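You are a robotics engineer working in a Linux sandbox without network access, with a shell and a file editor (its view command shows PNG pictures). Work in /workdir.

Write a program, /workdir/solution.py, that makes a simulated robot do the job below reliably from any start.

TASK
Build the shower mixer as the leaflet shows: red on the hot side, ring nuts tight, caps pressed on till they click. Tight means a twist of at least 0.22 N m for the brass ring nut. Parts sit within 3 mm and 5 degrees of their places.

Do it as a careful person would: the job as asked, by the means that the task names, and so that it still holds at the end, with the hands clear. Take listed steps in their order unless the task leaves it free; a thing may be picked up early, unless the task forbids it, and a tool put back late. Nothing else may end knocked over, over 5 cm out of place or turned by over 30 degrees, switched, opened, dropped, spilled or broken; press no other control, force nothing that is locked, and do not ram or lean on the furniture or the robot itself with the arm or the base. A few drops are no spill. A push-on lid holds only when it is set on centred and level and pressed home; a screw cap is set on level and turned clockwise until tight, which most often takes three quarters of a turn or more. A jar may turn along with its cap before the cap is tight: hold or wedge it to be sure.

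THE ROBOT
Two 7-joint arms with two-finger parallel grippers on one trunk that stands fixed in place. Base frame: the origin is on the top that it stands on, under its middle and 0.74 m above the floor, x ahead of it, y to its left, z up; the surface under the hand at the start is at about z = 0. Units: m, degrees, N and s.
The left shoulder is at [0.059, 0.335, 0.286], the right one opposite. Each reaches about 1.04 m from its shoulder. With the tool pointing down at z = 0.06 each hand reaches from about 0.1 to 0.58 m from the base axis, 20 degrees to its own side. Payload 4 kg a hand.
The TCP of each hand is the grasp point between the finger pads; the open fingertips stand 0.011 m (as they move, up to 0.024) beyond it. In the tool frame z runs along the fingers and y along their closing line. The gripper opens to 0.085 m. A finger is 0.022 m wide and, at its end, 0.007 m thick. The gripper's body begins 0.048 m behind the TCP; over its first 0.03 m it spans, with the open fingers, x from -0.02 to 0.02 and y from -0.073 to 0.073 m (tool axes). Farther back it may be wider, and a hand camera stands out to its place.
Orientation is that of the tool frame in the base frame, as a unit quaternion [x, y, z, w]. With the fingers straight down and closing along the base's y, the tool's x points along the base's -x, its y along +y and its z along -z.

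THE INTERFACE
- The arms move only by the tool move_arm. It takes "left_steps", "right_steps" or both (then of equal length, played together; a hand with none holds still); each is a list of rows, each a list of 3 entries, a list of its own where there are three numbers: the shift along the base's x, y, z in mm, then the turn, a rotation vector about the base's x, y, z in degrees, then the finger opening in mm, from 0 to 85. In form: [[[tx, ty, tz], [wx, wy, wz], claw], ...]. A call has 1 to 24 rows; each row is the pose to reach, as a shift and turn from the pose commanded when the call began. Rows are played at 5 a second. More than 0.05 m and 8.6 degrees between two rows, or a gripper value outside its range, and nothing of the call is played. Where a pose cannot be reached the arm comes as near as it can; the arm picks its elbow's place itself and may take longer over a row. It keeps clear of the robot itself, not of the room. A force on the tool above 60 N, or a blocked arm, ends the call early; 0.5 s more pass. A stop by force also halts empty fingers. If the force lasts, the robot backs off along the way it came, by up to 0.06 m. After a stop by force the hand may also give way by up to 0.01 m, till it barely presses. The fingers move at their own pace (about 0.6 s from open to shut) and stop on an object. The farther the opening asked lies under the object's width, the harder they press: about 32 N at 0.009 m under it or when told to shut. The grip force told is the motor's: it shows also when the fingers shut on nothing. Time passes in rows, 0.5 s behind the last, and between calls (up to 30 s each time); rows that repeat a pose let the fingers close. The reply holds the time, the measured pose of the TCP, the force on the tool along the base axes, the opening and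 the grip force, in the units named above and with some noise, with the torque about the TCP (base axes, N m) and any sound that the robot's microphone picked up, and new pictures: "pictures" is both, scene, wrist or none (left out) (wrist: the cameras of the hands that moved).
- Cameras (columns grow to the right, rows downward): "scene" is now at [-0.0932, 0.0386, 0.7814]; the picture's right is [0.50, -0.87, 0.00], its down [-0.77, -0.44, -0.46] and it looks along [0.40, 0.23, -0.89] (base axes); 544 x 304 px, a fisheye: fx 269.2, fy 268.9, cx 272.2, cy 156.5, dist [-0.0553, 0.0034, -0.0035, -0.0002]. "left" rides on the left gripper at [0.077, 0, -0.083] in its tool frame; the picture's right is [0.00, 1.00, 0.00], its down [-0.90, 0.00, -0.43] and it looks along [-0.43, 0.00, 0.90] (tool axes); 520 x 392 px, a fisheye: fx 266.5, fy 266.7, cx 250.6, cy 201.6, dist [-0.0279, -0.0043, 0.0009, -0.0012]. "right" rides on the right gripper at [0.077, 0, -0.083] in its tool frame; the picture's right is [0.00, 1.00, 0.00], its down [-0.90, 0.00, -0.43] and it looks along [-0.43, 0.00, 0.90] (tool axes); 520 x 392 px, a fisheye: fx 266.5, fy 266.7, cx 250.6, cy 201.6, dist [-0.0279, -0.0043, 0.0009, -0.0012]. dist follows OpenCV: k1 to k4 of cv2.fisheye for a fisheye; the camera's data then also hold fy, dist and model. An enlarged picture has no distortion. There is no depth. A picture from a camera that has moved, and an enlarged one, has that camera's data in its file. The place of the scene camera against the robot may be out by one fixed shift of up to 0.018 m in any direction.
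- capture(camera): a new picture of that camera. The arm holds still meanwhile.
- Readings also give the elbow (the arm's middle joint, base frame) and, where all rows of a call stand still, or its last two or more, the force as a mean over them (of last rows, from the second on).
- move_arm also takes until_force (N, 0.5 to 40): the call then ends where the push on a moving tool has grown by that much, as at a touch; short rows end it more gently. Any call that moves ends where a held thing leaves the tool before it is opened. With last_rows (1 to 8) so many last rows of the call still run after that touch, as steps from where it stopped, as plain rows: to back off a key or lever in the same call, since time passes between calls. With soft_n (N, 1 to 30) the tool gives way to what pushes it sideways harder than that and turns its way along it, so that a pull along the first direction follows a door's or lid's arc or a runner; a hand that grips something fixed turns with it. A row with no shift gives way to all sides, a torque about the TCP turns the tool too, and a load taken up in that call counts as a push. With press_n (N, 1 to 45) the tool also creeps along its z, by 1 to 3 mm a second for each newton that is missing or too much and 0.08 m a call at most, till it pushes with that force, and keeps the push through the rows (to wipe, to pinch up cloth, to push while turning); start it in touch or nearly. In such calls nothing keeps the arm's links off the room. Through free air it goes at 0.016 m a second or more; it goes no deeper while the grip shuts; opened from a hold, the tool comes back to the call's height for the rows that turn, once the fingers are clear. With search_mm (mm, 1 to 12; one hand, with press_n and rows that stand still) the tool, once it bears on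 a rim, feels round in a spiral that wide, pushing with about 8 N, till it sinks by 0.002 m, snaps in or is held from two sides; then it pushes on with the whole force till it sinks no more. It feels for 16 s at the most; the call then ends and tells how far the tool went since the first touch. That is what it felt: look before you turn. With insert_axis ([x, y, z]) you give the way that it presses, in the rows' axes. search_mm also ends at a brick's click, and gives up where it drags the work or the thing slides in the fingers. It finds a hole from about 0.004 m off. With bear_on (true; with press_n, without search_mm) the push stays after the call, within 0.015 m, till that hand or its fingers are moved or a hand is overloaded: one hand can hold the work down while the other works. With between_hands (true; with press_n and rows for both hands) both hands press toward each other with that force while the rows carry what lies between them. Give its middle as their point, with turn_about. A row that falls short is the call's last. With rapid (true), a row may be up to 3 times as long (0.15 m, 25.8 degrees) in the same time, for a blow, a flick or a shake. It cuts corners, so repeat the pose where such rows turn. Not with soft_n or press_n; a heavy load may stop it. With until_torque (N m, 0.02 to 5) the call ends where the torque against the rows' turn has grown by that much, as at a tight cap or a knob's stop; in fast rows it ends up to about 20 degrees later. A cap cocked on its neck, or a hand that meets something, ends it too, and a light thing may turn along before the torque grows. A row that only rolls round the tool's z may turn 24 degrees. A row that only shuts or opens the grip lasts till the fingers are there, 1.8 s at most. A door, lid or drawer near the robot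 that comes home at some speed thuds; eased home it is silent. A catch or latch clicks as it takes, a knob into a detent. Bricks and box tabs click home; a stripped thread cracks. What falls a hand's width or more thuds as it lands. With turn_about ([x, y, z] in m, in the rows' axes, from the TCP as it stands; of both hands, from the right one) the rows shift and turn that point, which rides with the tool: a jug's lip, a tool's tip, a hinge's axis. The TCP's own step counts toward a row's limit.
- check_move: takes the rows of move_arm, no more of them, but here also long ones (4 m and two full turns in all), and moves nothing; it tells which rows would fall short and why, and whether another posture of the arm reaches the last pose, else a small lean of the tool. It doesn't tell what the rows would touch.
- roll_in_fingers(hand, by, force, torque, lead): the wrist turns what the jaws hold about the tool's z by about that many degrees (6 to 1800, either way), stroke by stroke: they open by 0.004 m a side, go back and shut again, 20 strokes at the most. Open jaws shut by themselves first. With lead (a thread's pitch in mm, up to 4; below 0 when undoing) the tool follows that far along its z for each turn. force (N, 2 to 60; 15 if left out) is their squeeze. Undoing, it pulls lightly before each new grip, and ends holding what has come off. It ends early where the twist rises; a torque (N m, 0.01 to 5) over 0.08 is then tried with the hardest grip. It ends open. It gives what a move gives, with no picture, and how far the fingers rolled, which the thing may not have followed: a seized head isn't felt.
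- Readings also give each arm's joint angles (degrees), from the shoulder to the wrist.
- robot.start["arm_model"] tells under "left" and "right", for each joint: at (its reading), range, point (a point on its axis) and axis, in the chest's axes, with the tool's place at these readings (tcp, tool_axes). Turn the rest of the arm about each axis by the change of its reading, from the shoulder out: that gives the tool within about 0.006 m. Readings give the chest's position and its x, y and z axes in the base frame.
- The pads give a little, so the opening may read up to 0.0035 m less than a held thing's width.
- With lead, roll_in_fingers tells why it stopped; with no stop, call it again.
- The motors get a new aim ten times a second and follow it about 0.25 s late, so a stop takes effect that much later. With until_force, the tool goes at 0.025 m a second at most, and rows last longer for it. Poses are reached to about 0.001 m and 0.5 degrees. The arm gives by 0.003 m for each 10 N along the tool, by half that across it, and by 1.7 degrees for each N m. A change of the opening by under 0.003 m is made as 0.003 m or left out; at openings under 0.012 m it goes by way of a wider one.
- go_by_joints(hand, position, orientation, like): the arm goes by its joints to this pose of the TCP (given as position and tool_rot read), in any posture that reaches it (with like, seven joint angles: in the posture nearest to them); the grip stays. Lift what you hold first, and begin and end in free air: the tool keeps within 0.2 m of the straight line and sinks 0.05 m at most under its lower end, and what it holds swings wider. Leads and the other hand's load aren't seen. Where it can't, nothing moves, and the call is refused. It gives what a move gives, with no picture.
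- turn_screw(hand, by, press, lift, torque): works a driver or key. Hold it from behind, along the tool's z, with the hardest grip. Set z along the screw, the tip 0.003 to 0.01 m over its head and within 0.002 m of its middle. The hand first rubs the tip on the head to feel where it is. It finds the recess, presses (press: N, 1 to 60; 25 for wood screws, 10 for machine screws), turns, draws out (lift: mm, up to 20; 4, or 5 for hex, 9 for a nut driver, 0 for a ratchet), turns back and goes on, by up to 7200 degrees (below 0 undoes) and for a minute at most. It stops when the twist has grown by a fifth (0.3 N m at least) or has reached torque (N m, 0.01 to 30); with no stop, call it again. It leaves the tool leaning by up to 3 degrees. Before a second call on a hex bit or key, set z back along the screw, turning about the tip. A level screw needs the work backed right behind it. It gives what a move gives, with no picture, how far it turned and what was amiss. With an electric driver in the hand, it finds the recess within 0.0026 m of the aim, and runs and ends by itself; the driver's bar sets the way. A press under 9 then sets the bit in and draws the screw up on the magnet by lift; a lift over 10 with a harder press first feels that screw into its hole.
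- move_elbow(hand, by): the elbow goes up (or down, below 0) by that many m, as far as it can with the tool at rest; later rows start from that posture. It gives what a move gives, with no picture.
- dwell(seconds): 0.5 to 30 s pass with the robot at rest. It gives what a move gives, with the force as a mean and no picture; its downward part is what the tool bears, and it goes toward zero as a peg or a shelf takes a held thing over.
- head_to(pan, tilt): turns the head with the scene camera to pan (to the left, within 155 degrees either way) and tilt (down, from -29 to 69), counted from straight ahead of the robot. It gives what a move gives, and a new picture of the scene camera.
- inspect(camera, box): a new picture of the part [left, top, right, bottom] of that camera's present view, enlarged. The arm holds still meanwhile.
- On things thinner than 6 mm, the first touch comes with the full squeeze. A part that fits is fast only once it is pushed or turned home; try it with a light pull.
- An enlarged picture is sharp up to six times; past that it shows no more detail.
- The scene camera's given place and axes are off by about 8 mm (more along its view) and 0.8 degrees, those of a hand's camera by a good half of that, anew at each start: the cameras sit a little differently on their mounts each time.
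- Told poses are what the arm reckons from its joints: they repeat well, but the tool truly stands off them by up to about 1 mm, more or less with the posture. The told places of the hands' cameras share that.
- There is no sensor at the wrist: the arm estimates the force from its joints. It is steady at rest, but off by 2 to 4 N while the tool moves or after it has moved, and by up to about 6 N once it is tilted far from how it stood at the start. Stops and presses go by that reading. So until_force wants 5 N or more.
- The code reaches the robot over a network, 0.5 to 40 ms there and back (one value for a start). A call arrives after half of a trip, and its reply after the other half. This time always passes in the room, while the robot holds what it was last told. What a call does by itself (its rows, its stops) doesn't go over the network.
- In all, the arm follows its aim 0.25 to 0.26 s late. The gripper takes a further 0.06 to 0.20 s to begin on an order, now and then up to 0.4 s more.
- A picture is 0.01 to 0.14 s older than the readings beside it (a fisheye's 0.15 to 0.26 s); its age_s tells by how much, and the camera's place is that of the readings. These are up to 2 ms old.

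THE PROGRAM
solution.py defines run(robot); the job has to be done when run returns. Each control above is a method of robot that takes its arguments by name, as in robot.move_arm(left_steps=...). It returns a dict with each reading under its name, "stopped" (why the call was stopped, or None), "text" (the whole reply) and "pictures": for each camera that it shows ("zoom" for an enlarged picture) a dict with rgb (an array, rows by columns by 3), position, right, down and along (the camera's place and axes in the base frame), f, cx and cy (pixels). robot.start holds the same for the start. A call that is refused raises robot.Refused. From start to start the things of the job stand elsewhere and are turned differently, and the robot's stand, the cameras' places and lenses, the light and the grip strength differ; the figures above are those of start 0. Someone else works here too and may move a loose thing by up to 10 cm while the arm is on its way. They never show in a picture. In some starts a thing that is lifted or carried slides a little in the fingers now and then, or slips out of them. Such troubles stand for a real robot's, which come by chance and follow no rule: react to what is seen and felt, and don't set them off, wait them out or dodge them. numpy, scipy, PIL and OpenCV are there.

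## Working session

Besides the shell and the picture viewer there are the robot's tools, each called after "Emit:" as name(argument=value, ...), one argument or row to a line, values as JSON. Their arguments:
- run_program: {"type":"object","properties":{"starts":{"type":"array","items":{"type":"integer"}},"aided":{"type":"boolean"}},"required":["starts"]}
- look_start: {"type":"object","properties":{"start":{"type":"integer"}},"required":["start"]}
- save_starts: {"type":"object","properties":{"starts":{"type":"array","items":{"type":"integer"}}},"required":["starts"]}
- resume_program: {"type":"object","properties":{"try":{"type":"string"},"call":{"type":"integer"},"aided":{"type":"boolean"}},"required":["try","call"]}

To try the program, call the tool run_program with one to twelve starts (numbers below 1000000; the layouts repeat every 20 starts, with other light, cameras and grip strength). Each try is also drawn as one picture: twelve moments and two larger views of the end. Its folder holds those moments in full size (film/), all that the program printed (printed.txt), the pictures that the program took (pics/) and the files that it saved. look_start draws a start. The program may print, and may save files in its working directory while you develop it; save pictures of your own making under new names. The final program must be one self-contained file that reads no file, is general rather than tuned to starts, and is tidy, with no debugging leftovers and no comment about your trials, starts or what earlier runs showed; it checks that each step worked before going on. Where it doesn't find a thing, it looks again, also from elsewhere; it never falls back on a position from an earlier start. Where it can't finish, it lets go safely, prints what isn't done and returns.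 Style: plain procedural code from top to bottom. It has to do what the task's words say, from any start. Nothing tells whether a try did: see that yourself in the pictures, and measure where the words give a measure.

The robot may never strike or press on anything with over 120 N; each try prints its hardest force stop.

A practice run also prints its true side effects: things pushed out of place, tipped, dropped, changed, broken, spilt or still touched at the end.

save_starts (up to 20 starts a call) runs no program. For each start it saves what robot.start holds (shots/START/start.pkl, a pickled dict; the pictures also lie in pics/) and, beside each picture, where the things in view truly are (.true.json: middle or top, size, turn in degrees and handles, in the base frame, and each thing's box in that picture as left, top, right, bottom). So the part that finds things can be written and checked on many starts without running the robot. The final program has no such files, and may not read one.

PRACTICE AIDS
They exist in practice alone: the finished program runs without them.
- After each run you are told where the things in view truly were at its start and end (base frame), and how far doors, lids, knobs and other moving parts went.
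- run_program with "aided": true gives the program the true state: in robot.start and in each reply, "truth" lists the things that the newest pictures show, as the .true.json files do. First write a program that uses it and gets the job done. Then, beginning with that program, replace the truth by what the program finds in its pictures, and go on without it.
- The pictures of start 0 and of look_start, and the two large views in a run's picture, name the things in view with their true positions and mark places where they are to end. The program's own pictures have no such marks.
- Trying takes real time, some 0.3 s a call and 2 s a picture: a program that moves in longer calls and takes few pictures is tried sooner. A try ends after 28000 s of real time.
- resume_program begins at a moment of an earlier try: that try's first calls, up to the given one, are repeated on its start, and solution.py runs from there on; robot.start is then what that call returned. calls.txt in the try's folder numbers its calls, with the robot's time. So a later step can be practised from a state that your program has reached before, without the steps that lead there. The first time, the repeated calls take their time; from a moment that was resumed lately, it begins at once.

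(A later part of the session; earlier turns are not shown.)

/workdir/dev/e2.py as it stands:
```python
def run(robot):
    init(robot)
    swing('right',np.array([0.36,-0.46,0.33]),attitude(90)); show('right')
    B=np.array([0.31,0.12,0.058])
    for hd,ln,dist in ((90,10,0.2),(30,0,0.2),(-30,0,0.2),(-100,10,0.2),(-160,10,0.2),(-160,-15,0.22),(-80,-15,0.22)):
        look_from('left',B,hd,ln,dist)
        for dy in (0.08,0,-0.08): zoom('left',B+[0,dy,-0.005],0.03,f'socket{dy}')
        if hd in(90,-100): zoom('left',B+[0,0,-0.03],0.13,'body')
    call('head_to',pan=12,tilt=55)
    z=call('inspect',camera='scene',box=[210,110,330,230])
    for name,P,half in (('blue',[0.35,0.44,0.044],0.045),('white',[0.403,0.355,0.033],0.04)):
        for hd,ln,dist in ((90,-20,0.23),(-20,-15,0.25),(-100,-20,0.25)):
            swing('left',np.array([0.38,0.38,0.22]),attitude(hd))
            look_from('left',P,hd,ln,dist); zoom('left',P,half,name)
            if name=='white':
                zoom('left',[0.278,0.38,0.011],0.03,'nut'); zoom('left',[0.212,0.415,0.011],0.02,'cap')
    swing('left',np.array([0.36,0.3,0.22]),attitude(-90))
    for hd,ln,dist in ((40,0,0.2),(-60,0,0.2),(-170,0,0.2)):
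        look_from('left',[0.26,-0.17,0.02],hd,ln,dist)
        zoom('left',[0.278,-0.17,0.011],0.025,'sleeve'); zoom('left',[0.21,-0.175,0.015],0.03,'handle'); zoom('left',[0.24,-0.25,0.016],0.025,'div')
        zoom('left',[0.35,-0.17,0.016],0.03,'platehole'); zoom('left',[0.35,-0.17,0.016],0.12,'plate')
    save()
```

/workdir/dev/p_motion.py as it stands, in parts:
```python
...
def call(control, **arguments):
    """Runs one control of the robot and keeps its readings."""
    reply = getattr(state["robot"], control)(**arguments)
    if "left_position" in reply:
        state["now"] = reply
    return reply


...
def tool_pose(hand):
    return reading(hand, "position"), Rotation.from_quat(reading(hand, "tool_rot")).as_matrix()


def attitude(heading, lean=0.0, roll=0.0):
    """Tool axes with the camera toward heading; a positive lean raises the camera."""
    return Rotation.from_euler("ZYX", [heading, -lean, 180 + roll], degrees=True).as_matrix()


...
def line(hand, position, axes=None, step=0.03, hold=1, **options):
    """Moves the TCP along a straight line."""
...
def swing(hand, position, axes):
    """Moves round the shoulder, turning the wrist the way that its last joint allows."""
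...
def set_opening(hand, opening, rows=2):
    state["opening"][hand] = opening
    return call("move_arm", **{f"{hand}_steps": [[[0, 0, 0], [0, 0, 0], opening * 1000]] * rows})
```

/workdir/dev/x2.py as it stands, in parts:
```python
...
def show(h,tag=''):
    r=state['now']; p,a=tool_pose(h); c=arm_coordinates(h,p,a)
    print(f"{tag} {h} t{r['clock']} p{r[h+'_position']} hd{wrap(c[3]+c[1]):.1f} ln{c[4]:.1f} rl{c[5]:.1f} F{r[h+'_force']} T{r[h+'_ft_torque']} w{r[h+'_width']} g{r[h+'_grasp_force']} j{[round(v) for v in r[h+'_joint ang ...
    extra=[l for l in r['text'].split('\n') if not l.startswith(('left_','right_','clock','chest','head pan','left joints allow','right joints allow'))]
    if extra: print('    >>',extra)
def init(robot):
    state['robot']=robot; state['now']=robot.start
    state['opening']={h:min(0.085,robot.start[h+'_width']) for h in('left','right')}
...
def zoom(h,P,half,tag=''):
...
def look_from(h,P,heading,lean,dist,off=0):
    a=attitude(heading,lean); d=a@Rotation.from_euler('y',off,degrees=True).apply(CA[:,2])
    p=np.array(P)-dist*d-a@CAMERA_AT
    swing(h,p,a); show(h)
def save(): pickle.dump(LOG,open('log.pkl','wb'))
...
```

View /workdir/v/a.png

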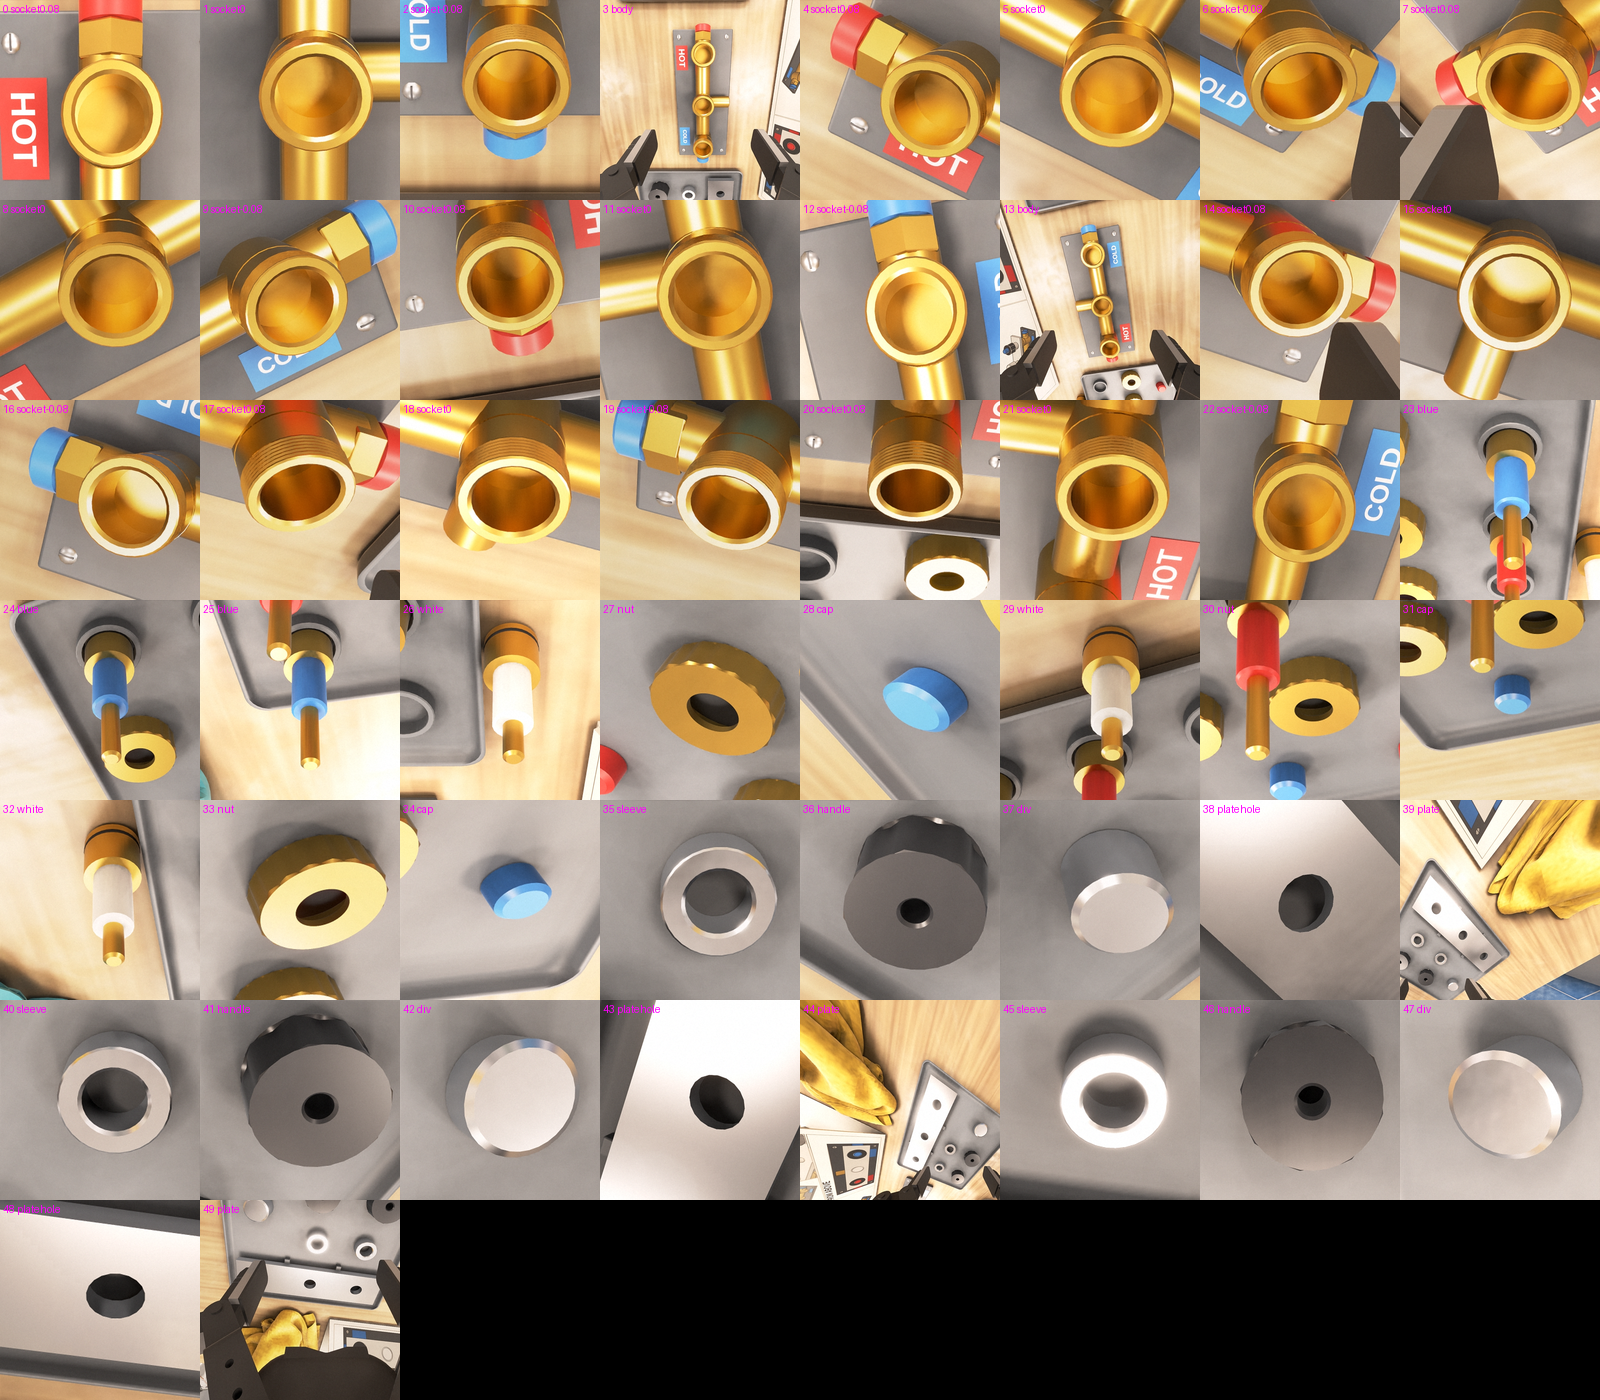

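```bash
cd /workdir; cat > dev/vis0.py <<'EOF'
import cv2, numpy as np, pickle
from scipy.spatial.transform import Rotation
from scipy.optimize import least_squares, minimize
from scipy.ndimage import map_coordinates
def mkcam(pic,corr=np.zeros(6)):
    A=np.array([pic['right'],pic['down'],pic['along']],float).T
    A=Rotation.from_matrix(A).as_matrix()
    return dict(o=np.array(pic['position'])+A@corr[:3],A=A@Rotation.from_rotvec(corr[3:]).as_matrix(),f=pic['f'],fy=pic.get('fy',pic['f']),cx=pic['cx'],cy=pic['cy'],dist=pic.get('dist'))
def project(c,P):
    v=(P-c['o'])@c['A']
    if c['dist'] is None:
        k=1/np.maximum(v[...,2],1e-3)
    else:
        r=np.hypot(v[...,0],v[...,1])+1e-12; t=np.arctan2(r,v[...,2]); d=c['dist']; t2=t*t
        k=t*(1+t2*(d[0]+t2*(d[1]+t2*(d[2]+t2*d[3]))))/r
    return np.stack([c['cx']+c['f']*v[...,0]*k,c['cy']+c['fy']*v[...,1]*k],-1)
def edges(rgb,sigma=1.0,floor=2.0):
    im=cv2.GaussianBlur(rgb.astype(np.float32),(0,0),sigma)
    gx=cv2.Sobel(im,-1,1,0)/8; gy=cv2.Sobel(im,-1,0,1)/8
    a=(gx*gx-gy*gy).mean(2); b=(2*gx*gy).mean(2); m2=np.hypot(a,b)+1e-9; m=np.sqrt(m2); th=0.5*np.arctan2(b,a)
    ys,xs=np.indices(m.shape,dtype=np.float32); nx,ny=np.cos(th),np.sin(th)
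    m1=cv2.remap(m,xs+nx,ys+ny,cv2.INTER_LINEAR,borderMode=cv2.BORDER_REPLICATE); m0=cv2.remap(m,xs-nx,ys-ny,cv2.INTER_LINEAR,borderMode=cv2.BORDER_REPLICATE)
    keep=(m>=m1)&(m>m0)
    w=keep*m2/(m2+floor**2)
    return np.dstack([w*a/m2,w*b/m2]).astype(np.float32)
def field(e,s): return cv2.GaussianBlur(e,(0,0),s)*s*2.5
def circ(C,r,n=90):
    t=np.arange(n)*2*np.pi/n
    u=np.stack([np.cos(t),np.sin(t),0*t],-1); T=np.stack([-np.sin(t),np.cos(t),0*t],-1)
    return np.asarray(C)[...,None,:]+np.asarray(r)[...,None,None]*u,T
def resp(c,F,P,T):
    u=project(c,P); d=project(c,P+1e-4*T)-u; d/=np.linalg.norm(d,axis=-1,keepdims=True)+1e-12
    a=map_coordinates(F[...,0],[u[...,1],u[...,0]],order=1); b=map_coordinates(F[...,1],[u[...,1],u[...,0]],order=1)
    return a*(d[...,1]**2-d[...,0]**2)-b*2*d[...,0]*d[...,1]
EOF
cat > dev/g1.py <<'EOF'
import sys; sys.path.insert(0,'dev')
from vis0 import *
L=pickle.load(open('runs/005_start17/log.pkl','rb'))
S=[l for l in L if l['tag'].startswith('socket')]
np.set_printoptions(precision=3,suppress=True,linewidth=160)
for l in S[:9]:
    c=mkcam(l['pic']); F=field(edges(l['pic']['rgb']),1.5)
    C0=np.array([0.31,0.12+float(l['tag'][6:]),0.058])
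    g=np.arange(-0.008,0.008,0.0002); G=np.stack(np.meshgrid(g,g,[0]),-1).reshape(-1,3)+C0
    rs=np.arange(0.011,0.019,0.0002)
    sc=np.array([resp(c,F,*circ(G,np.array(r),40)).mean(-1) for r in rs])
    k=(np.maximum(sc,0)**3).sum(0).argmax()
    p=sc[:,k]; pk=[(round(rs[i]*1000,1),round(p[i],2)) for i in range(1,len(rs)-1) if p[i]>=p[i-1] and p[i]>p[i+1] and p[i]>0.25]
    print(l['tag'],(G[k]-C0)*1000,[(float(a),float(b)) for a,b in pk])
EOF
time python3 dev/g1.py; python3 - <<'EOF'
import pickle
from PIL import Image
L=pickle.load(open('/workdir/runs/005_start17/log.pkl','rb'))
m=Image.new('RGB',(1560,1040))
for k,i in enumerate([21,1,26,33,41]): m.paste(Image.fromarray(L[i]['pic']['rgb']),((k%3)*520,(k//3)*520))
m.paste(Image.open('/workdir/runs/005_start17/pics/037_zoom.png').resize((520,520)),(1040,520))
m.save('/workdir/v/a.png')
EOF
```

```text
socket0.08 [ 4.2 -2.   0. ] [(12.4, 0.87), (13.8, 0.81), (16.4, 0.86), (17.0, 0.84)]
socket0 [5.  2.6 0. ] [(12.4, 0.63), (13.8, 0.79), (16.4, 0.84), (16.8, 0.74)]
socket-0.08 [5.6 6.6 0. ] [(11.8, 0.31), (13.8, 0.94), (16.4, 0.9), (17.2, 0.62)]
socket0.08 [ 5.4 -7.2  0. ] [(12.4, 0.82), (13.8, 0.47), (16.8, 0.91)]
socket0 [ 5.6 -2.4  0. ] [(12.2, 0.43), (13.8, 0.82), (16.4, 0.84)]
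socket-0.08 [6.4 2.8 0. ] [(12.4, 0.97), (16.6, 0.61), (17.2, 0.63), (18.4, 0.25)]
socket0.08 [ 5.8 -8.   0. ] [(12.0, 0.26), (16.0, 0.28), (17.2, 0.38), (18.6, 0.36)]
socket0 [ 1.8 -5.6  0. ] [(12.4, 0.84), (13.4, 0.37), (14.0, 0.38), (16.8, 0.91)]
socket-0.08 [ 2.2 -0.6  0. ] [(12.4, 0.78), (13.6, 0.49), (16.8, 0.96)]
real	0m13.554s
user	0m11.968s
sys	0m1.690s
```

View /workdir/v/a.png

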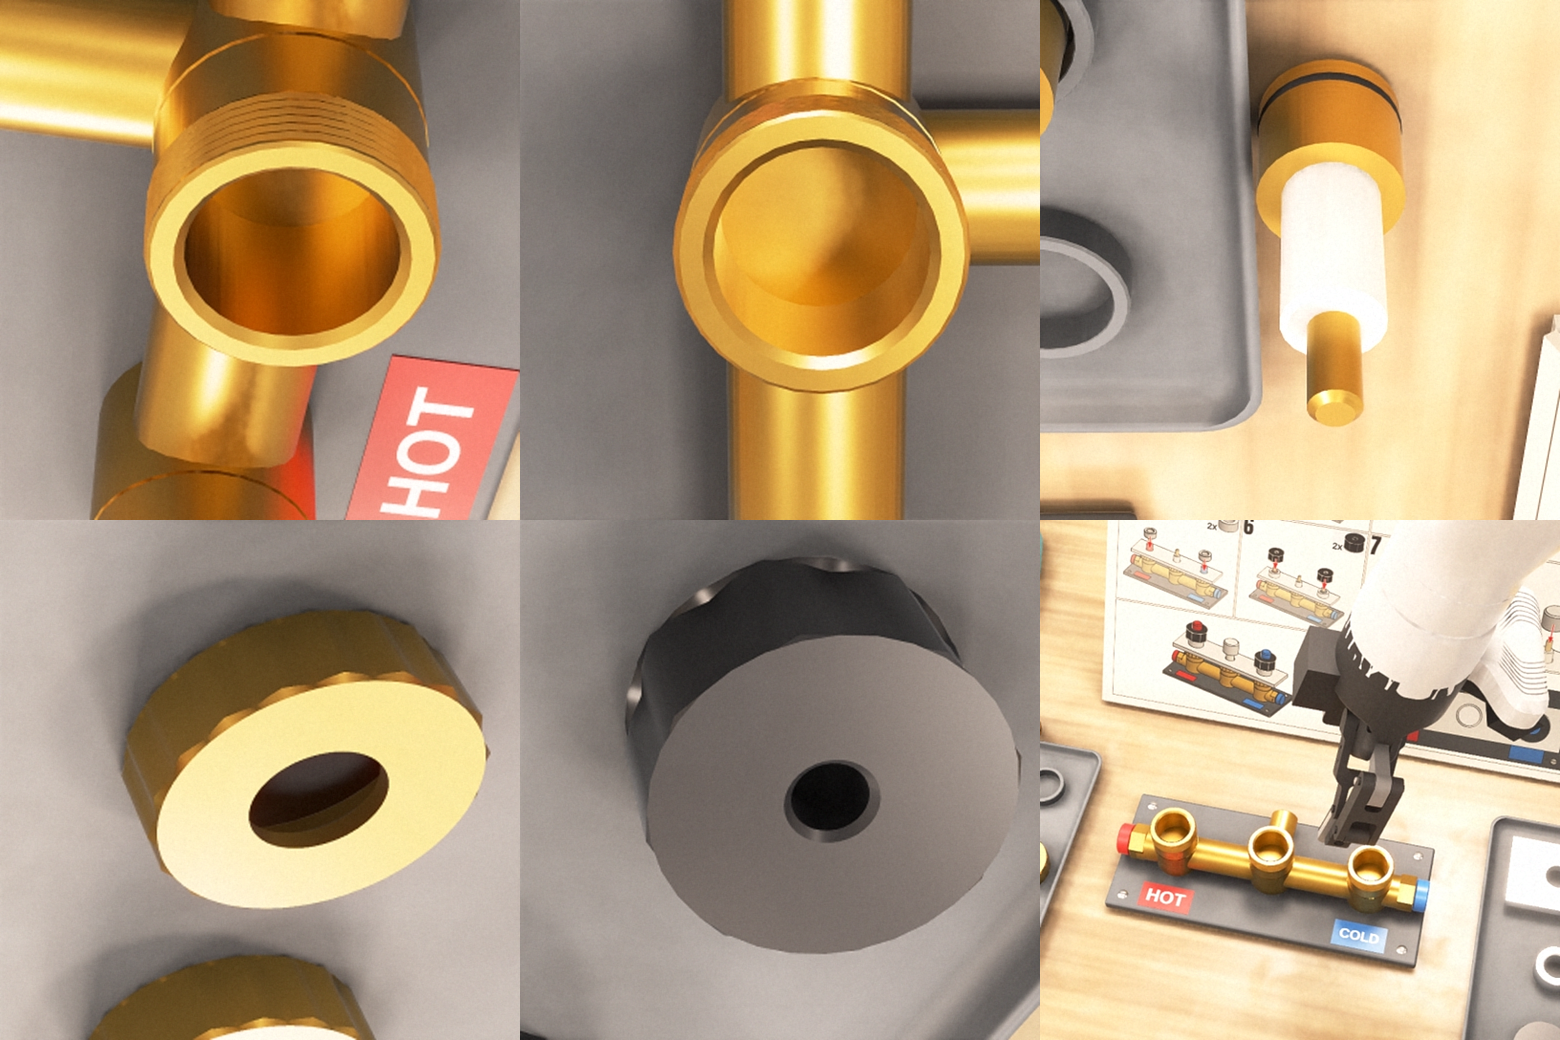

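```bash
cd /workdir; cat > dev/g2.py <<'EOF'
import sys; sys.path.insert(0,'dev')
from vis0 import *
L=pickle.load(open('runs/005_start17/log.pkl','rb'))
S=[l for l in L if l['tag'].startswith('socket')]
np.set_printoptions(precision=3,suppress=True,linewidth=160)
prof=np.array([[12.4,-1.3],[13.8,0],[16.4,0],[17,-0.6]])/1000
def score(c,F,G,n=40): return np.mean([resp(c,F,*circ(G+[0,0,z],np.array(r),n)).mean(-1) for r,z in prof],0)
obs=[]
for l in S:
    c=mkcam(l['pic']); e=edges(l['pic']['rgb']); l['e']=e
    l['k']=np.sign(float(l['tag'][6:])); C=np.array([0.31,0.12+0.075*l['k'],0.058])
    d=(C-c['o']); d/=np.linalg.norm(d)
    for s,rg,st,dz in((4,0.012,0.0005,[0]),(1.5,0.0008,0.0002,[-.006,-.004,-.002,0,.002,.004,.006])):
        g=np.arange(-rg,rg+1e-9,st); G=np.stack(np.meshgrid(g,g,[0]),-1).reshape(-1,3)+C
        G=np.concatenate([G+d*k for k in dz]); sc=score(c,field(e,s),G); C=G[sc.argmax()]
    F=field(e,1.2)
    r=minimize(lambda x:-score(c,F,C+x/1000,120),np.zeros(3),method='Nelder-Mead',options=dict(initial_simplex=np.vstack([np.zeros(3),np.eye(3)*0.2]),xatol=0.005))
    C=C+r.x/1000; l['v']=c['A'].T@(C-c['o']); l['s']=-r.fun
    print(l['tag'],round(-r.fun,2),(C-[0.31,0.12+0.075*l['k'],0.058])*1000)
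def res(x,full=False):
    out=[]
    for l in S:
        if l['s']<0.45: continue
        c=mkcam(l['pic'],x[:6]); B=np.array([x[6]-x[10]*l['k']*np.sin(x[9]),x[7]+x[10]*l['k']*np.cos(x[9]),x[8]])
        v=c['A'].T@(B-c['o']); m=l['v']
        out.append([(v[0]/v[2]-m[0]/m[2])*m[2],(v[1]/v[2]-m[1]/m[2])*m[2],(np.linalg.norm(v)-np.linalg.norm(m)*x[11])*0.2])
    out=np.array(out)*1000
    return out if full else out.ravel()
r=least_squares(res,np.r_[np.zeros(6),0.31,0.12,0.058,0,0.075,1],x_scale=0.001)
x=r.x; print(x[:3]*1000,np.degrees(x[3:6]),x[6:9]*1000,np.degrees(x[9]),x[10]*1000,x[11]); print(res(x,True))
np.save('dev/corr17.npy',x)
EOF
time python3 dev/g2.py
```

```text
socket0.08 0.81 [4.314 3.122 0.056]
socket0 0.75 [4.96  2.453 0.03 ]
socket-0.08 0.78 [5.551 1.999 0.547]
socket0.08 0.78 [ 4.693 -1.846 -0.981]
socket0 0.77 [ 5.395 -2.502 -0.239]
socket-0.08 0.83 [ 6.001 -2.749  0.498]
socket0.08 0.82 [ 0.786 -4.533 -0.921]
socket0 0.74 [ 1.328 -5.283 -0.257]
socket-0.08 0.8 [ 1.739 -5.827 -0.275]
socket0.08 0.85 [-4.329 -1.87  -0.033]
socket0 0.76 [-3.743 -2.44  -0.235]
socket-0.08 0.8 [-3.243 -3.01   0.11 ]
socket0.08 0.83 [-3.961  3.358  0.506]
socket0 0.8 [-3.319  2.838  0.097]
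socket-0.08 0.8 [-2.71   2.307 -0.049]
socket0.08 0.82 [-3.795  3.173 -1.74 ]
socket0 0.81 [-3.209  2.531 -1.826]
socket-0.08 0.81 [-2.565  1.759 -2.01 ]
socket0.08 0.86 [-2.95  -3.347 -1.799]
socket0 0.8 [-2.552 -3.794 -1.884]
socket-0.08 0.78 [-1.922 -4.553 -1.689]
[-4.609  1.959  5.961] [-0.068  0.169 -0.577] [310.8   119.682  56.38 ] 0.9934900651406898 74.24491832252282 0.9817070815202801
[[ 0.098  0.093 -0.013]
 [-0.034  0.044  0.004]
 [-0.121 -0.165  0.124]
 [-0.126 -0.129 -0.094]
 [-0.072 -0.195  0.033]
 [-0.065 -0.381  0.17 ]
 [ 0.118  0.058 -0.072]
 [ 0.107 -0.137  0.034]
 [ 0.14  -0.204  0.008]
 [-0.015  0.182  0.028]
 [ 0.054  0.219 -0.043]
 [ 0.023  0.111 -0.005]
 [-0.418  0.006  0.087]
 [-0.278  0.04   0.013]
 [-0.386 -0.045 -0.004]
 [ 0.147  0.143 -0.081]
 [ 0.026 -0.01  -0.057]
 [ 0.104 -0.093 -0.05 ]
 [ 0.313  0.152  0.004]
 [ 0.165  0.138 -0.061]
 [ 0.196  0.15  -0.044]]
real	0m2.920s
user	0m3.003s
sys	0m0.139s
```

```bash
cd /workdir; cat >> dev/g2.py <<'EOF'
def res2(y): 
    x=np.r_[y[:6],y[6:8],0.058,0,0.075,y[8]]; return res(x)
r=least_squares(res2,np.r_[np.zeros(6),0.31,0.12,1],x_scale=0.001); y=r.x
print(y[:3]*1000,np.degrees(y[3:6]),y[6:8],y[8],np.abs(r.fun).max(),r.fun.std()); np.save('dev/corr17.npy',y[:6])
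EOF
python3 dev/g2.py | tail -1
cat > dev/g3.py <<'EOF'
import sys; sys.path.insert(0,'dev')
from vis0 import *
from PIL import Image, ImageDraw
L=pickle.load(open('runs/005_start17/log.pkl','rb')); corr=np.load('dev/corr17.npy')
np.set_printoptions(precision=2,suppress=True,linewidth=160)
parts={'blue':([0.35,0.44,0.004],[(2.8,80.5),(4,79.3)],[23,24,25],84),
'white':([0.403,0.355,0],[(2.8,66.5),(4,65.3)],[26,29,32],70),
'nut':([0.278,0.38,0.004],[(8.7,14),(20.3,14)],[27,30,33],18),
'cap':([0.212,0.415,0.004],[(7.5,13),(9.5,11.5)],[28,31,34],18),
'sleeve':([0.278,-0.17,0.004],[(9.7,14.4),(14.2,14.4)],[35,40,45],18),
'handle':([0.21,-0.175,0.004],[(5.4,22),(20.3,22)],[36,41,46],26),
'div':([0.24,-0.25,0.004],[(13,24),(15,22.5)],[37,42,47],28),
'platehole':([0.35,-0.17,0.011],[(8.7,8)],[38,43,48],12),
'socket':([0.31,0.12,0.0],[(13.8,58),(16.4,58)],[1,5,8,11,15,18,21],62)}
for name,(B,key,idx,H) in parts.items():
    V=[(mkcam(L[i]['pic'],corr),edges(L[i]['pic']['rgb'])) for i in idx]
    # triangulate the top circles, radius free
    best=[]
    for c,e in V:
        C=np.array(B,float)
        for s,rg,st in((3,0.003,0.0003),(1.2,0.0005,0.0001)):
            F=field(e,s); g=np.arange(-rg,rg+1e-9,st); G=np.stack(np.meshgrid(g,g,[0]),-1).reshape(-1,3)+C
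            rr=np.array([[resp(c,F,*circ(G+[0,0,z/1000],np.array((r+dr)/1000),40)).mean(-1) for dr in np.arange(-0.8,0.81,0.1)] for r,z in key])
            sc=rr.max(1).mean(0); k=sc.argmax(); C=G[k]
        best.append(C); print(name,(C-B)*1000,sc[k].round(2),[round(r+np.arange(-0.8,0.81,0.1)[rr[j,:,k].argmax()].item(),1) for j,(r,z) in enumerate(key)])
    rs=np.arange(2,23,0.1); zs=np.arange(-2,H,0.1); acc=np.zeros((len(zs),len(rs)))
    for (c,e),C in zip(V,best):
        F=field(e,1.0)
        for i,z in enumerate(zs): acc[i]+=np.maximum(resp(c,F,*circ(np.tile(C+[0,0,z/1000],(len(rs),1)),rs/1000,48)),0).mean(-1)/len(V)
    mx=cv2.dilate(acc,np.ones((9,9))); pk=np.argwhere((acc==mx)&(acc>0.2)); pk=sorted(pk,key=lambda p:-acc[tuple(p)])[:12]
    print('   peaks',[(round(rs[j].item(),1),round(zs[i].item(),1),round(acc[i,j].item(),2)) for i,j in pk])
EOF
time python3 dev/g3.py
```

```text
[-3.021  2.038  2.508] [-0.221 -0.304  0.301] [0.311 0.12 ] 0.9913761340502415 0.4923673975981498 0.20990013774718672
blue [0.8 0.2 0. ] 0.77 [2.8, 4.0]
blue [1. 0. 0.] 0.7 [2.8, 4.0]
blue [ 1.1 -0.6  0. ] 0.7 [2.8, 4.0]
   peaks [(4.0, 79.3, 0.75), (8.0, 49.6, 0.68), (12.0, 22.7, 0.65), (2.8, 80.5, 0.65), (3.9, 50.5, 0.53), (13.6, 8.4, 0.5), (7.9, 22.7, 0.49), (16.4, 7.7, 0.48), (12.1, 7.5, 0.44), (7.0, 50.7, 0.43), (11.5, 5.4, 0.32), (16.3, -0.2, 0.32)]
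white [0.8 0.6 0. ] 0.74 [2.8, 4.0]
white [0.6 0.1 0. ] 0.82 [2.8, 4.0]
white [0.6 0.8 0. ] 0.79 [2.8, 4.0]
   peaks [(4.0, 65.3, 0.79), (2.8, 66.5, 0.72), (12.0, 22.6, 0.62), (8.0, 49.5, 0.62), (3.9, 50.4, 0.53), (12.1, 5.4, 0.48), (8.0, 22.7, 0.48), (12.1, 7.3, 0.47), (12.0, 1.9, 0.42), (11.9, 0.5, 0.37), (10.3, 2.7, 0.29), (14.2, 10.2, 0.23)]
nut [1.  0.4 0. ] 0.95 [8.7, 20.5]
nut [-0.6  0.2  0. ] 0.92 [8.8, 20.7]
nut [0. 1. 0.] 0.95 [8.8, 20.6]
   peaks [(8.8, 14.0, 0.93), (20.6, 14.0, 0.8), (21.4, 13.2, 0.4), (7.2, 12.4, 0.35), (20.0, -1.2, 0.34), (20.8, -0.3, 0.33), (8.8, 10.9, 0.29), (22.2, 1.2, 0.24)]
cap [1.7 0.5 0. ] 0.55 [8.0, 9.5]
cap [-1.4  0.5  0. ] 0.65 [7.6, 9.9]
cap [-0.3  0.9  0. ] 0.62 [7.5, 9.9]
   peaks [(7.5, 13.1, 0.57), (9.6, 11.1, 0.55), (9.5, 0.4, 0.39), (8.6, 12.4, 0.31), (8.1, -1.2, 0.28), (7.0, -2.0, 0.25)]
sleeve [ 0.1 -0.6  0. ] 0.88 [9.7, 14.5]
sleeve [ 0.9 -0.4  0. ] 0.87 [9.7, 14.5]
sleeve [ 0.2 -0.4  0. ] 0.8 [9.5, 14.6]
   peaks [(14.5, 14.3, 0.79), (15.0, 13.8, 0.67), (8.7, 13.2, 0.66), (9.6, 14.4, 0.63), (15.1, 1.0, 0.39), (8.6, 1.2, 0.32), (17.2, 8.5, 0.27), (16.2, 10.6, 0.25), (12.9, 6.9, 0.2)]
handle [ 0.  -0.6  0. ] 0.82 [5.5, 21.1]
handle [ 0.8 -0.2  0. ] 0.87 [5.5, 21.1]
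handle [ 0.4 -0.4  0. ] 0.83 [5.4, 20.9]
   peaks [(5.5, 22.0, 0.82), (4.5, 20.9, 0.78), (21.0, 22.0, 0.66), (20.9, -0.2, 0.31), (5.2, 19.8, 0.28), (5.0, 24.1, 0.22), (4.9, 18.2, 0.22), (3.8, 24.4, 0.21)]
div [ 0.1 -0.5  0. ] 0.56 [12.8, 15.0]
div [ 0.8 -0.5  0. ] 0.73 [13.0, 15.0]
div [0.3 0.  0. ] 0.65 [12.9, 14.9]
   peaks [(14.9, 22.3, 0.72), (12.9, 24.4, 0.64), (15.0, 1.2, 0.35), (14.8, 0.1, 0.32)]
platehole [ 0.3 -0.3  0. ] 0.93 [9.4]
platehole [ 0.8 -0.7  0. ] 0.93 [9.4]
platehole [ 0.3 -0.2  0. ] 0.97 [9.4]
   peaks [(9.4, 8.0, 0.91), (9.4, 0.0, 0.38), (8.1, 3.5, 0.22)]
socket [ 0.9 -0.5  0. ] 0.86 [13.6, 16.3]
socket [ 0.7 -0.5  0. ] 0.9 [13.7, 16.3]
socket [ 0.7 -0.2  0. ] 0.79 [13.7, 16.3]
socket [ 0.8 -0.3  0. ] 0.9 [13.6, 16.2]
socket [0.9 0.  0. ] 0.94 [13.6, 16.3]
socket [ 0.4 -0.6  0. ] 0.9 [13.6, 16.3]
socket [ 1.2 -0.9  0. ] 0.93 [13.6, 16.2]
   peaks [(13.6, 58.0, 0.85), (12.4, 56.7, 0.83), (16.3, 58.0, 0.81), (16.8, 57.3, 0.64), (17.1, 48.7, 0.44), (17.3, 55.0, 0.41), (17.0, 36.1, 0.39), (17.0, 37.1, 0.38), (17.5, 54.0, 0.35), (17.3, 50.0, 0.34), (17.4, 50.8, 0.34), (13.1, 54.7, 0.3)]
real	0m15.532s
user	0m15.705s
sys	0m0.072s
```

```bash
cd /workdir
cat > dev/e3.py <<'EOF'
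def run(robot):
    init(robot)
    swing('right',np.array([0.30,-0.15,0.25]),attitude(100)); show('right')
    swing('left',np.array([0.17,0.0,0.2]),attitude(0)); show('left')
    for w in (0.085,0.056,0.043,0.03,0.016,0.0):
        set_opening('left',w,4)
        line('left',np.array([0.2,0.02,0.035]),attitude(0))
        line('left',np.array([0.2,0.02,0.0]),step=0.002,until_force=5); show('left',f'touch {w}')
        call('dwell',seconds=0.5); show('left')
    set_opening('left',0.03,4)
    line('left',np.array([0.2,0.02,0.2]))
    T=np.array([0.3,0.2,0.2])
    swing('left',T,attitude(0)); show('left')
    look_from('right',T+[0,0,0.03],-90+25,-55,0.25)
    for hd in (25,-65):
        for w in (0.03,0.06):
            swing('left',T,attitude(hd)); set_opening('left',w,4); show('left')
            zoom('right',T+[0,0,0.05],0.11,f'grip {hd} {w}')
    for name,P,wd,ztip in (('nut',[0.278,0.312,0],0.043,0.007),('cap',[0.212,0.345,0],0.019,0.011),('div',[0.24,-0.25,0],0.03,0.01)):
        if name=='div': 
            swing('right',np.array([0.36,-0.46,0.33]),attitude(90))
        ln={'nut':10,'cap':22,'div':0}[name]; hd={'nut':-150,'cap':-145,'div':0}[name]
        a=attitude(hd,ln); tcp=np.array(P)+[0,0,ztip]-a[:,2]*0.023
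        set_opening('left',wd+0.014)
        swing('left',tcp+[0,0,0.17],a); line('left',tcp+[0,0,0.02],a); line('left',tcp,a,step=0.005,until_force=8); show('left','down')
        set_opening('left',wd-0.009,4); show('left','grip')
        line('left',tcp+[0,0,0.17],a); show('left','up')
        p,a2=tool_pose('left'); zoom('left',p+a2[:,2]*0.02,0.035,'held '+name)
        swing('left',T+[0,0,0.06],attitude(-100,ln+55)); show('left')
        p,a2=tool_pose('left')
        look_from('right',p+a2[:,2]*0.02,-90+10,-50,0.2)
        zoom('right',p+a2[:,2]*0.025,0.03,'under '+name)
        line('right',tool_pose('right')[0]+[0,-0.12,0.02])
        if name=='div': break
        swing('left',tcp+[0,0,0.17],a); line('left',tcp+[0,0,0.001],a); set_opening('left',wd+0.014); line('left',tcp+[0,0,0.17],a)
    save()
EOF
cat dev/p_motion.py dev/x2.py dev/e3.py > solution.py
cat > dev/lm.py <<'EOF'
import pickle,sys
from PIL import Image, ImageDraw
L=pickle.load(open(sys.argv[1]+'/log.pkl','rb')); cols=int(sys.argv[2]); size=int(sys.argv[3])
idx=[int(a) for a in sys.argv[4:]] or range(len(L))
rows=(len(idx)+cols-1)//cols
m=Image.new('RGB',(cols*size,rows*size))
for k,i in enumerate(idx):
    im=Image.fromarray(L[i]['pic']['rgb']); s=size/max(im.size); im=im.resize((int(im.width*s),int(im.height*s)),Image.LANCZOS)
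    ImageDraw.Draw(im).text((3,3),f"{i} {L[i]['tag']}",fill=(255,0,255)); m.paste(im,((k%cols)*size,(k//cols)*size))
m.save('v/a.png')
EOF
```

```text
(no output)
```

Emit:
run_program(
  starts=[17],
  aided=true,
)

```text
start 17: the program ran to its end; ended at 160 s after 90 calls; force stops 0; side effects: mixer top is still touched; picture: runs/006_start17/film.png
truly, at the start (base frame, m): red mixer cartridge middle [0.35, 0.38, 0.044], turned -90.0 degrees; white mixer cartridge middle [0.403, 0.355, 0.033], turned 169.0 degrees; blue mixer cartridge middle [0.35, 0.44, 0.044], turned -90.0 degrees; chrome cover plate middle [0.35, -0.17, 0.015], turned -90.0 degrees; chrome sleeve middle [0.278, -0.1, 0.011], turned -90.0 degrees; black fluted handle middle [0.21, -0.095, 0.015], turned -90.0 degrees; chrome sleeve middle [0.278, -0.17, 0.011], turned -90.0 degrees; black fluted handle middle [0.21, -0.175, 0.015], turned -90.0 degrees; brass ring nut middle [0.278, 0.447, 0.011], turned -90.0 degrees; brass ring nut middle [0.278, 0.38, 0.011], turned -90.0 degrees; brass ring nut middle [0.278, 0.312, 0.011], turned -90.0 degrees; red index cap middle [0.212, 0.345, 0.011], turned -90.0 degrees; blue index cap middle [0.212, 0.415, 0.011], turned -90.0 degrees; chrome diverter cap middle [0.24, -0.25, 0.016], turned -90.0 degrees; shower mixer leaflet middle [0.541, 0.092, 0.133], turned -90.0 degrees; shower mixer body middle [0.31, 0.12, 0.029], turned -90.0 degrees
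truly, at the end (base frame, m): red mixer cartridge middle [0.351, 0.379, 0.044], turned -90.0 degrees; white mixer cartridge middle [0.403, 0.355, 0.033], turned 169.0 degrees; blue mixer cartridge middle [0.35, 0.439, 0.044], turned -90.0 degrees; chrome cover plate middle [0.35, -0.17, 0.015], turned -90.0 degrees; chrome sleeve middle [0.278, -0.1, 0.011], turned -90.0 degrees; black fluted handle middle [0.21, -0.095, 0.015], turned -90.0 degrees; chrome sleeve middle [0.278, -0.17, 0.011], turned -90.0 degrees; black fluted handle middle [0.21, -0.175, 0.015], turned -90.0 degrees; brass ring nut middle [0.278, 0.446, 0.011], turned -90.0 degrees; brass ring nut middle [0.279, 0.379, 0.011], turned -90.0 degrees; brass ring nut middle [0.278, 0.31, 0.011], turned -89.0 degrees; red index cap middle [0.21, 0.344, 0.011], turned -91.0 degrees; blue index cap middle [0.212, 0.413, 0.011], turned -90.0 degrees; chrome diverter cap middle [0.297, 0.186, 0.25], turned 170.0 degrees; shower mixer body middle [0.31, 0.12, 0.029], turned -90.0 degrees; cartridge tray middle [0.281, 0.379, 0.006], turned -90.0 degrees
.3, 0.2003, 0.1999] hd-64.9 ln0.2 rl-0.3 F[1.5, -0.5, 1.0] T[0.16, 0.15, -0.15] w0.0299 g0.1 j[16, 4, -12, 125, 1, 51, 36] 
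 left t73.5 p[0.3006, 0.1998, 0.2] hd-64.8 ln-0.2 rl0.0 F[2.3, 0.1, 0.0] T[0.06, 0.3, -0.15] w0.06 g0.0 j[17, 4, -12, 124, 1, 52, 35] 
down left t81.6 p[0.2814, 0.3143, 0.0305] hd-150.1 ln10.0 rl-0.0 F[-0.3, 0.2, 3.4] T[-0.14, 0.08, -0.03] w0.0571 g0.7 j[-8, 32, -7, 139, -2, 18, 154] 
grip left t83.3 p[0.2828, 0.3145, 0.0317] hd-150.1 ln9.9 rl0.2 F[1.4, 0.5, 7.6] T[-0.26, 0.05, -0.06] w0.0428 g32.3 j[-9, 31, -8, 139, -2, 18, 154] 
up left t85.2 p[0.28, 0.3141, 0.1979] hd-150.1 ln10.0 rl-0.0 F[1.3, 0.1, -0.7] T[-0.14, 0.25, -0.37] w0.0428 g32.9 j[-13, 4, -11, 126, -4, 59, 155] 
 left t88.3 p[0.3007, 0.1998, 0.2599] hd-99.5 ln65.0 rl-0.8 F[1.9, -0.4, -3.0] T[-0.37, 0.13, -0.31] w0.0428 g32.2 j[-28, 25, -1, 127, -46, 83, 157] 
 right t89.4 p[0.3121, 0.1029, 0.3071] hd-80.1 ln-50.1 rl0.1 F[0.6, -2.0, 0.4] T[-0.14, 0.11, 0.15] w0.0852 g0.0 j[61, 15, 33, 114, -71, 59, -67] 
down left t105.0 p[0.2191, 0.3492, 0.0318] hd-145.0 ln21.9 rl0.4 F[0.0, 0.5, 0.4] T[-0.04, -0.04, 0.08] w0.0332 g0.2 j[-33, 37, -19, 140, 9, 26, 152] 
grip left t106.5 p[0.2196, 0.3495, 0.0318] hd-145.0 ln21.9 rl0.4 F[0.6, 0.7, -0.2] T[-0.07, 0.05, 0.04] w0.0189 g29.6 j[-34, 37, -19, 140, 9, 26, 152] 
up left t108.4 p[0.2194, 0.3503, 0.2032] hd-144.7 ln21.8 rl-0.3 F[0.5, -0.8, -1.9] T[-0.04, 0.2, -0.3] w0.0189 g30.0 j[-46, 7, -30, 127, -4, 68, 163] 
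 left t111.5 p[0.2997, 0.2002, 0.2591] hd-100.2 ln77.3 rl0.2 F[1.6, -0.3, -1.7] T[-0.27, -0.05, -0.2] w0.0189 g30.1 j[-50, 39, -27, 127, -44, 76, 156] 
 right t113.0 p[0.3102, 0.1022, 0.31] hd-80.1 ln-50.0 rl-0.0 F[1.0, -1.8, 1.9] T[-0.34, 0.13, 0.16] w0.0852 g0.1 j[61, 15, 33, 114, -70, 59, -68] 
down left t141.3 p[0.2398, -0.2499, 0.0328] hd0.1 ln-0.5 rl0.2 F[0.8, -0.3, 0.9] T[0.02, 0.27, 0.13] w0.0435 g0.2 j[83, 57, 21, 69, -21, 58, -59] 
grip left t143.0 p[0.2397, -0.2499, 0.0329] hd0.1 ln-0.5 rl0.2 F[0.4, -0.3, 1.8] T[-0.01, 0.28, 0.11] w0.0299 g32.4 j[83, 57, 21, 69, -21, 58, -59] 
up left t144.9 p[0.2406, -0.2497, 0.2039] hd0.0 ln0.2 rl-0.1 F[1.5, 0.6, -0.9] T[-0.08, 0.21, -0.24] w0.0299 g33.1 j[83, 46, 23, 58, -17, 79, -63] 
 left t151.4 p[0.2994, 0.1998, 0.2595] hd-100.2 ln55.3 rl0.0 F[3.1, 0.2, -1.3] T[-0.06, 0.28, -0.45] w0.0299 g32.7 j[-71, 33, -66, 125, -27, 59, 122] 
 right t158.8 p[0.3102, 0.1043, 0.3041] hd-80.0 ln-49.9 rl0.3 F[0.6, -2.6, 1.7] T[-0.19, 0.19, 0.0] w0.0852 g0.1 j[61, 15, 32, 114, -71, 58, -67]
```

```bash
cd /workdir; head -22 runs/006_start17/printed.txt | cut -c1-150; python3 dev/lm.py runs/006_start17 4 400
```

```text
 right t3.7 p[0.3002, -0.1495, 0.25] hd100.1 ln-0.2 rl0.0 F[0.8, 1.9, 1.0] T[-0.34, 0.26, 0.04] w0.0852 g0.0 j[45, 3, 9, 115, 0, 62, 64] 
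 left t11.2 p[0.1696, -0.0001, 0.1995] hd0.3 ln0.0 rl0.3 F[3.5, 0.2, 0.3] T[-0.03, 0.56, -0.03] w0.0852 g0.0 j[52, 15, -24, 112, 8, 54, -80] 
touch 0.085 left t17.6 p[0.2, 0.0199, 0.011] hd-0.1 ln-0.2 rl-0.2 F[1.6, -0.4, 0.1] T[0.06, 0.5, 0.02] w0.0852 g0.1 j[58, 38, -10, 127, 20, 17, -85] s
    >> ["stopped in row 14 (left hand): the force on the tool changed by as much as was asked; the commanded pose now lies on the row's line, as far a
 left t18.6 p[0.2004, 0.0199, 0.011] hd-0.1 ln-0.2 rl-0.3 F[1.9, 0.0, -0.3] T[0.05, 0.5, 0.02] w0.0852 g0.0 j[58, 38, -10, 127, 20, 17, -85] 
touch 0.056 left t23.7 p[0.1992, 0.0206, 0.0199] hd-0.1 ln-0.1 rl0.1 F[0.8, 0.2, 0.5] T[-0.03, 0.11, -0.03] w0.0559 g0.1 j[58, 36, -11, 126, 20, 19, -
    >> ["stopped in row 10 (left hand): the force on the tool changed by as much as was asked; the commanded pose now lies on the row's line, as far a
 left t24.7 p[0.1993, 0.0205, 0.0199] hd-0.1 ln-0.1 rl0.1 F[0.8, 0.3, 0.3] T[-0.05, 0.09, -0.03] w0.0559 g0.0 j[58, 36, -11, 126, 20, 19, -85] 
touch 0.043 left t29.2 p[0.2002, 0.0203, 0.0222] hd-0.1 ln0.0 rl-0.1 F[1.4, -0.5, 2.2] T[0.04, 0.13, 0.14] w0.0432 g0.1 j[58, 36, -11, 126, 19, 19, -8
    >> ["stopped in row 8 (left hand): the force on the tool changed by as much as was asked; the commanded pose now lies on the row's line, as far al
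 left t30.2 p[0.2002, 0.0204, 0.0222] hd-0.1 ln0.0 rl-0.1 F[1.2, -0.5, 1.8] T[0.03, 0.13, 0.13] w0.0432 g0.1 j[58, 36, -11, 126, 19, 19, -84] 
touch 0.03 left t34.8 p[0.1998, 0.0198, 0.0236] hd-0.1 ln0.0 rl-0.1 F[1.4, 0.5, 1.4] T[-0.16, 0.39, 0.02] w0.0299 g0.0 j[58, 36, -11, 126, 19, 19, -84
    >> ["stopped in row 8 (left hand): the force on the tool changed by as much as was asked; the commanded pose now lies on the row's line, as far al
 left t35.8 p[0.1999, 0.0198, 0.0236] hd-0.1 ln0.0 rl-0.1 F[1.7, 0.7, 1.1] T[-0.16, 0.41, 0.02] w0.0299 g0.1 j[58, 36, -11, 126, 19, 19, -84] 
touch 0.016 left t40.4 p[0.2, 0.0199, 0.0244] hd0.3 ln-0.0 rl-0.2 F[0.9, -0.2, 1.7] T[-0.01, 0.13, 0.06] w0.016 g0.1 j[58, 35, -11, 126, 18, 19, -84] 
    >> ["stopped in row 7 (left hand): the force on the tool changed by as much as was asked; the commanded pose now lies on the row's line, as far al
 left t41.4 p[0.2001, 0.0201, 0.0244] hd0.3 ln-0.0 rl-0.2 F[1.1, 0.0, 1.3] T[-0.02, 0.15, 0.04] w0.016 g0.1 j[58, 35, -10, 127, 18, 19, -84] 
touch 0.0 left t46.0 p[0.1993, 0.0201, 0.0241] hd-0.1 ln0.5 rl0.0 F[1.7, -1.0, 1.9] T[0.08, 0.38, 0.09] w0.0 g30.4 j[59, 35, -10, 127, 19, 19, -84] st
    >> ["stopped in row 8 (left hand): the force on the tool changed by as much as was asked; the commanded pose now lies on the row's line, as far al
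 left t47.0 p[0.1993, 0.0201, 0.0241] hd-0.1 ln0.5 rl0.0 F[1.7, -0.9, 1.7] T[0.07, 0.38, 0.05] w0.0 g30.3 j[59, 35, -10, 127, 19, 19, -84] 
 left t52.7 p[0.3004, 0.2003, 0.1995] hd-0.1 ln0.1 rl-0.2 F[1.1, -1.7, -0.5] T[0.25, 0.13, -0.04] w0.0299 g0.1 j[20, 4, -8, 125, 0, 51, -29] 
 right t60.3 p[0.3566, 0.0774, 0.287] hd-65.1 ln-54.9 rl-0.2 F[-0.1, -2.6, 0.8] T[-0.14, 0.19, -0.19] w0.0852 g0.1 j[41, 29, 25, 101, -68, 80, -52] 
```

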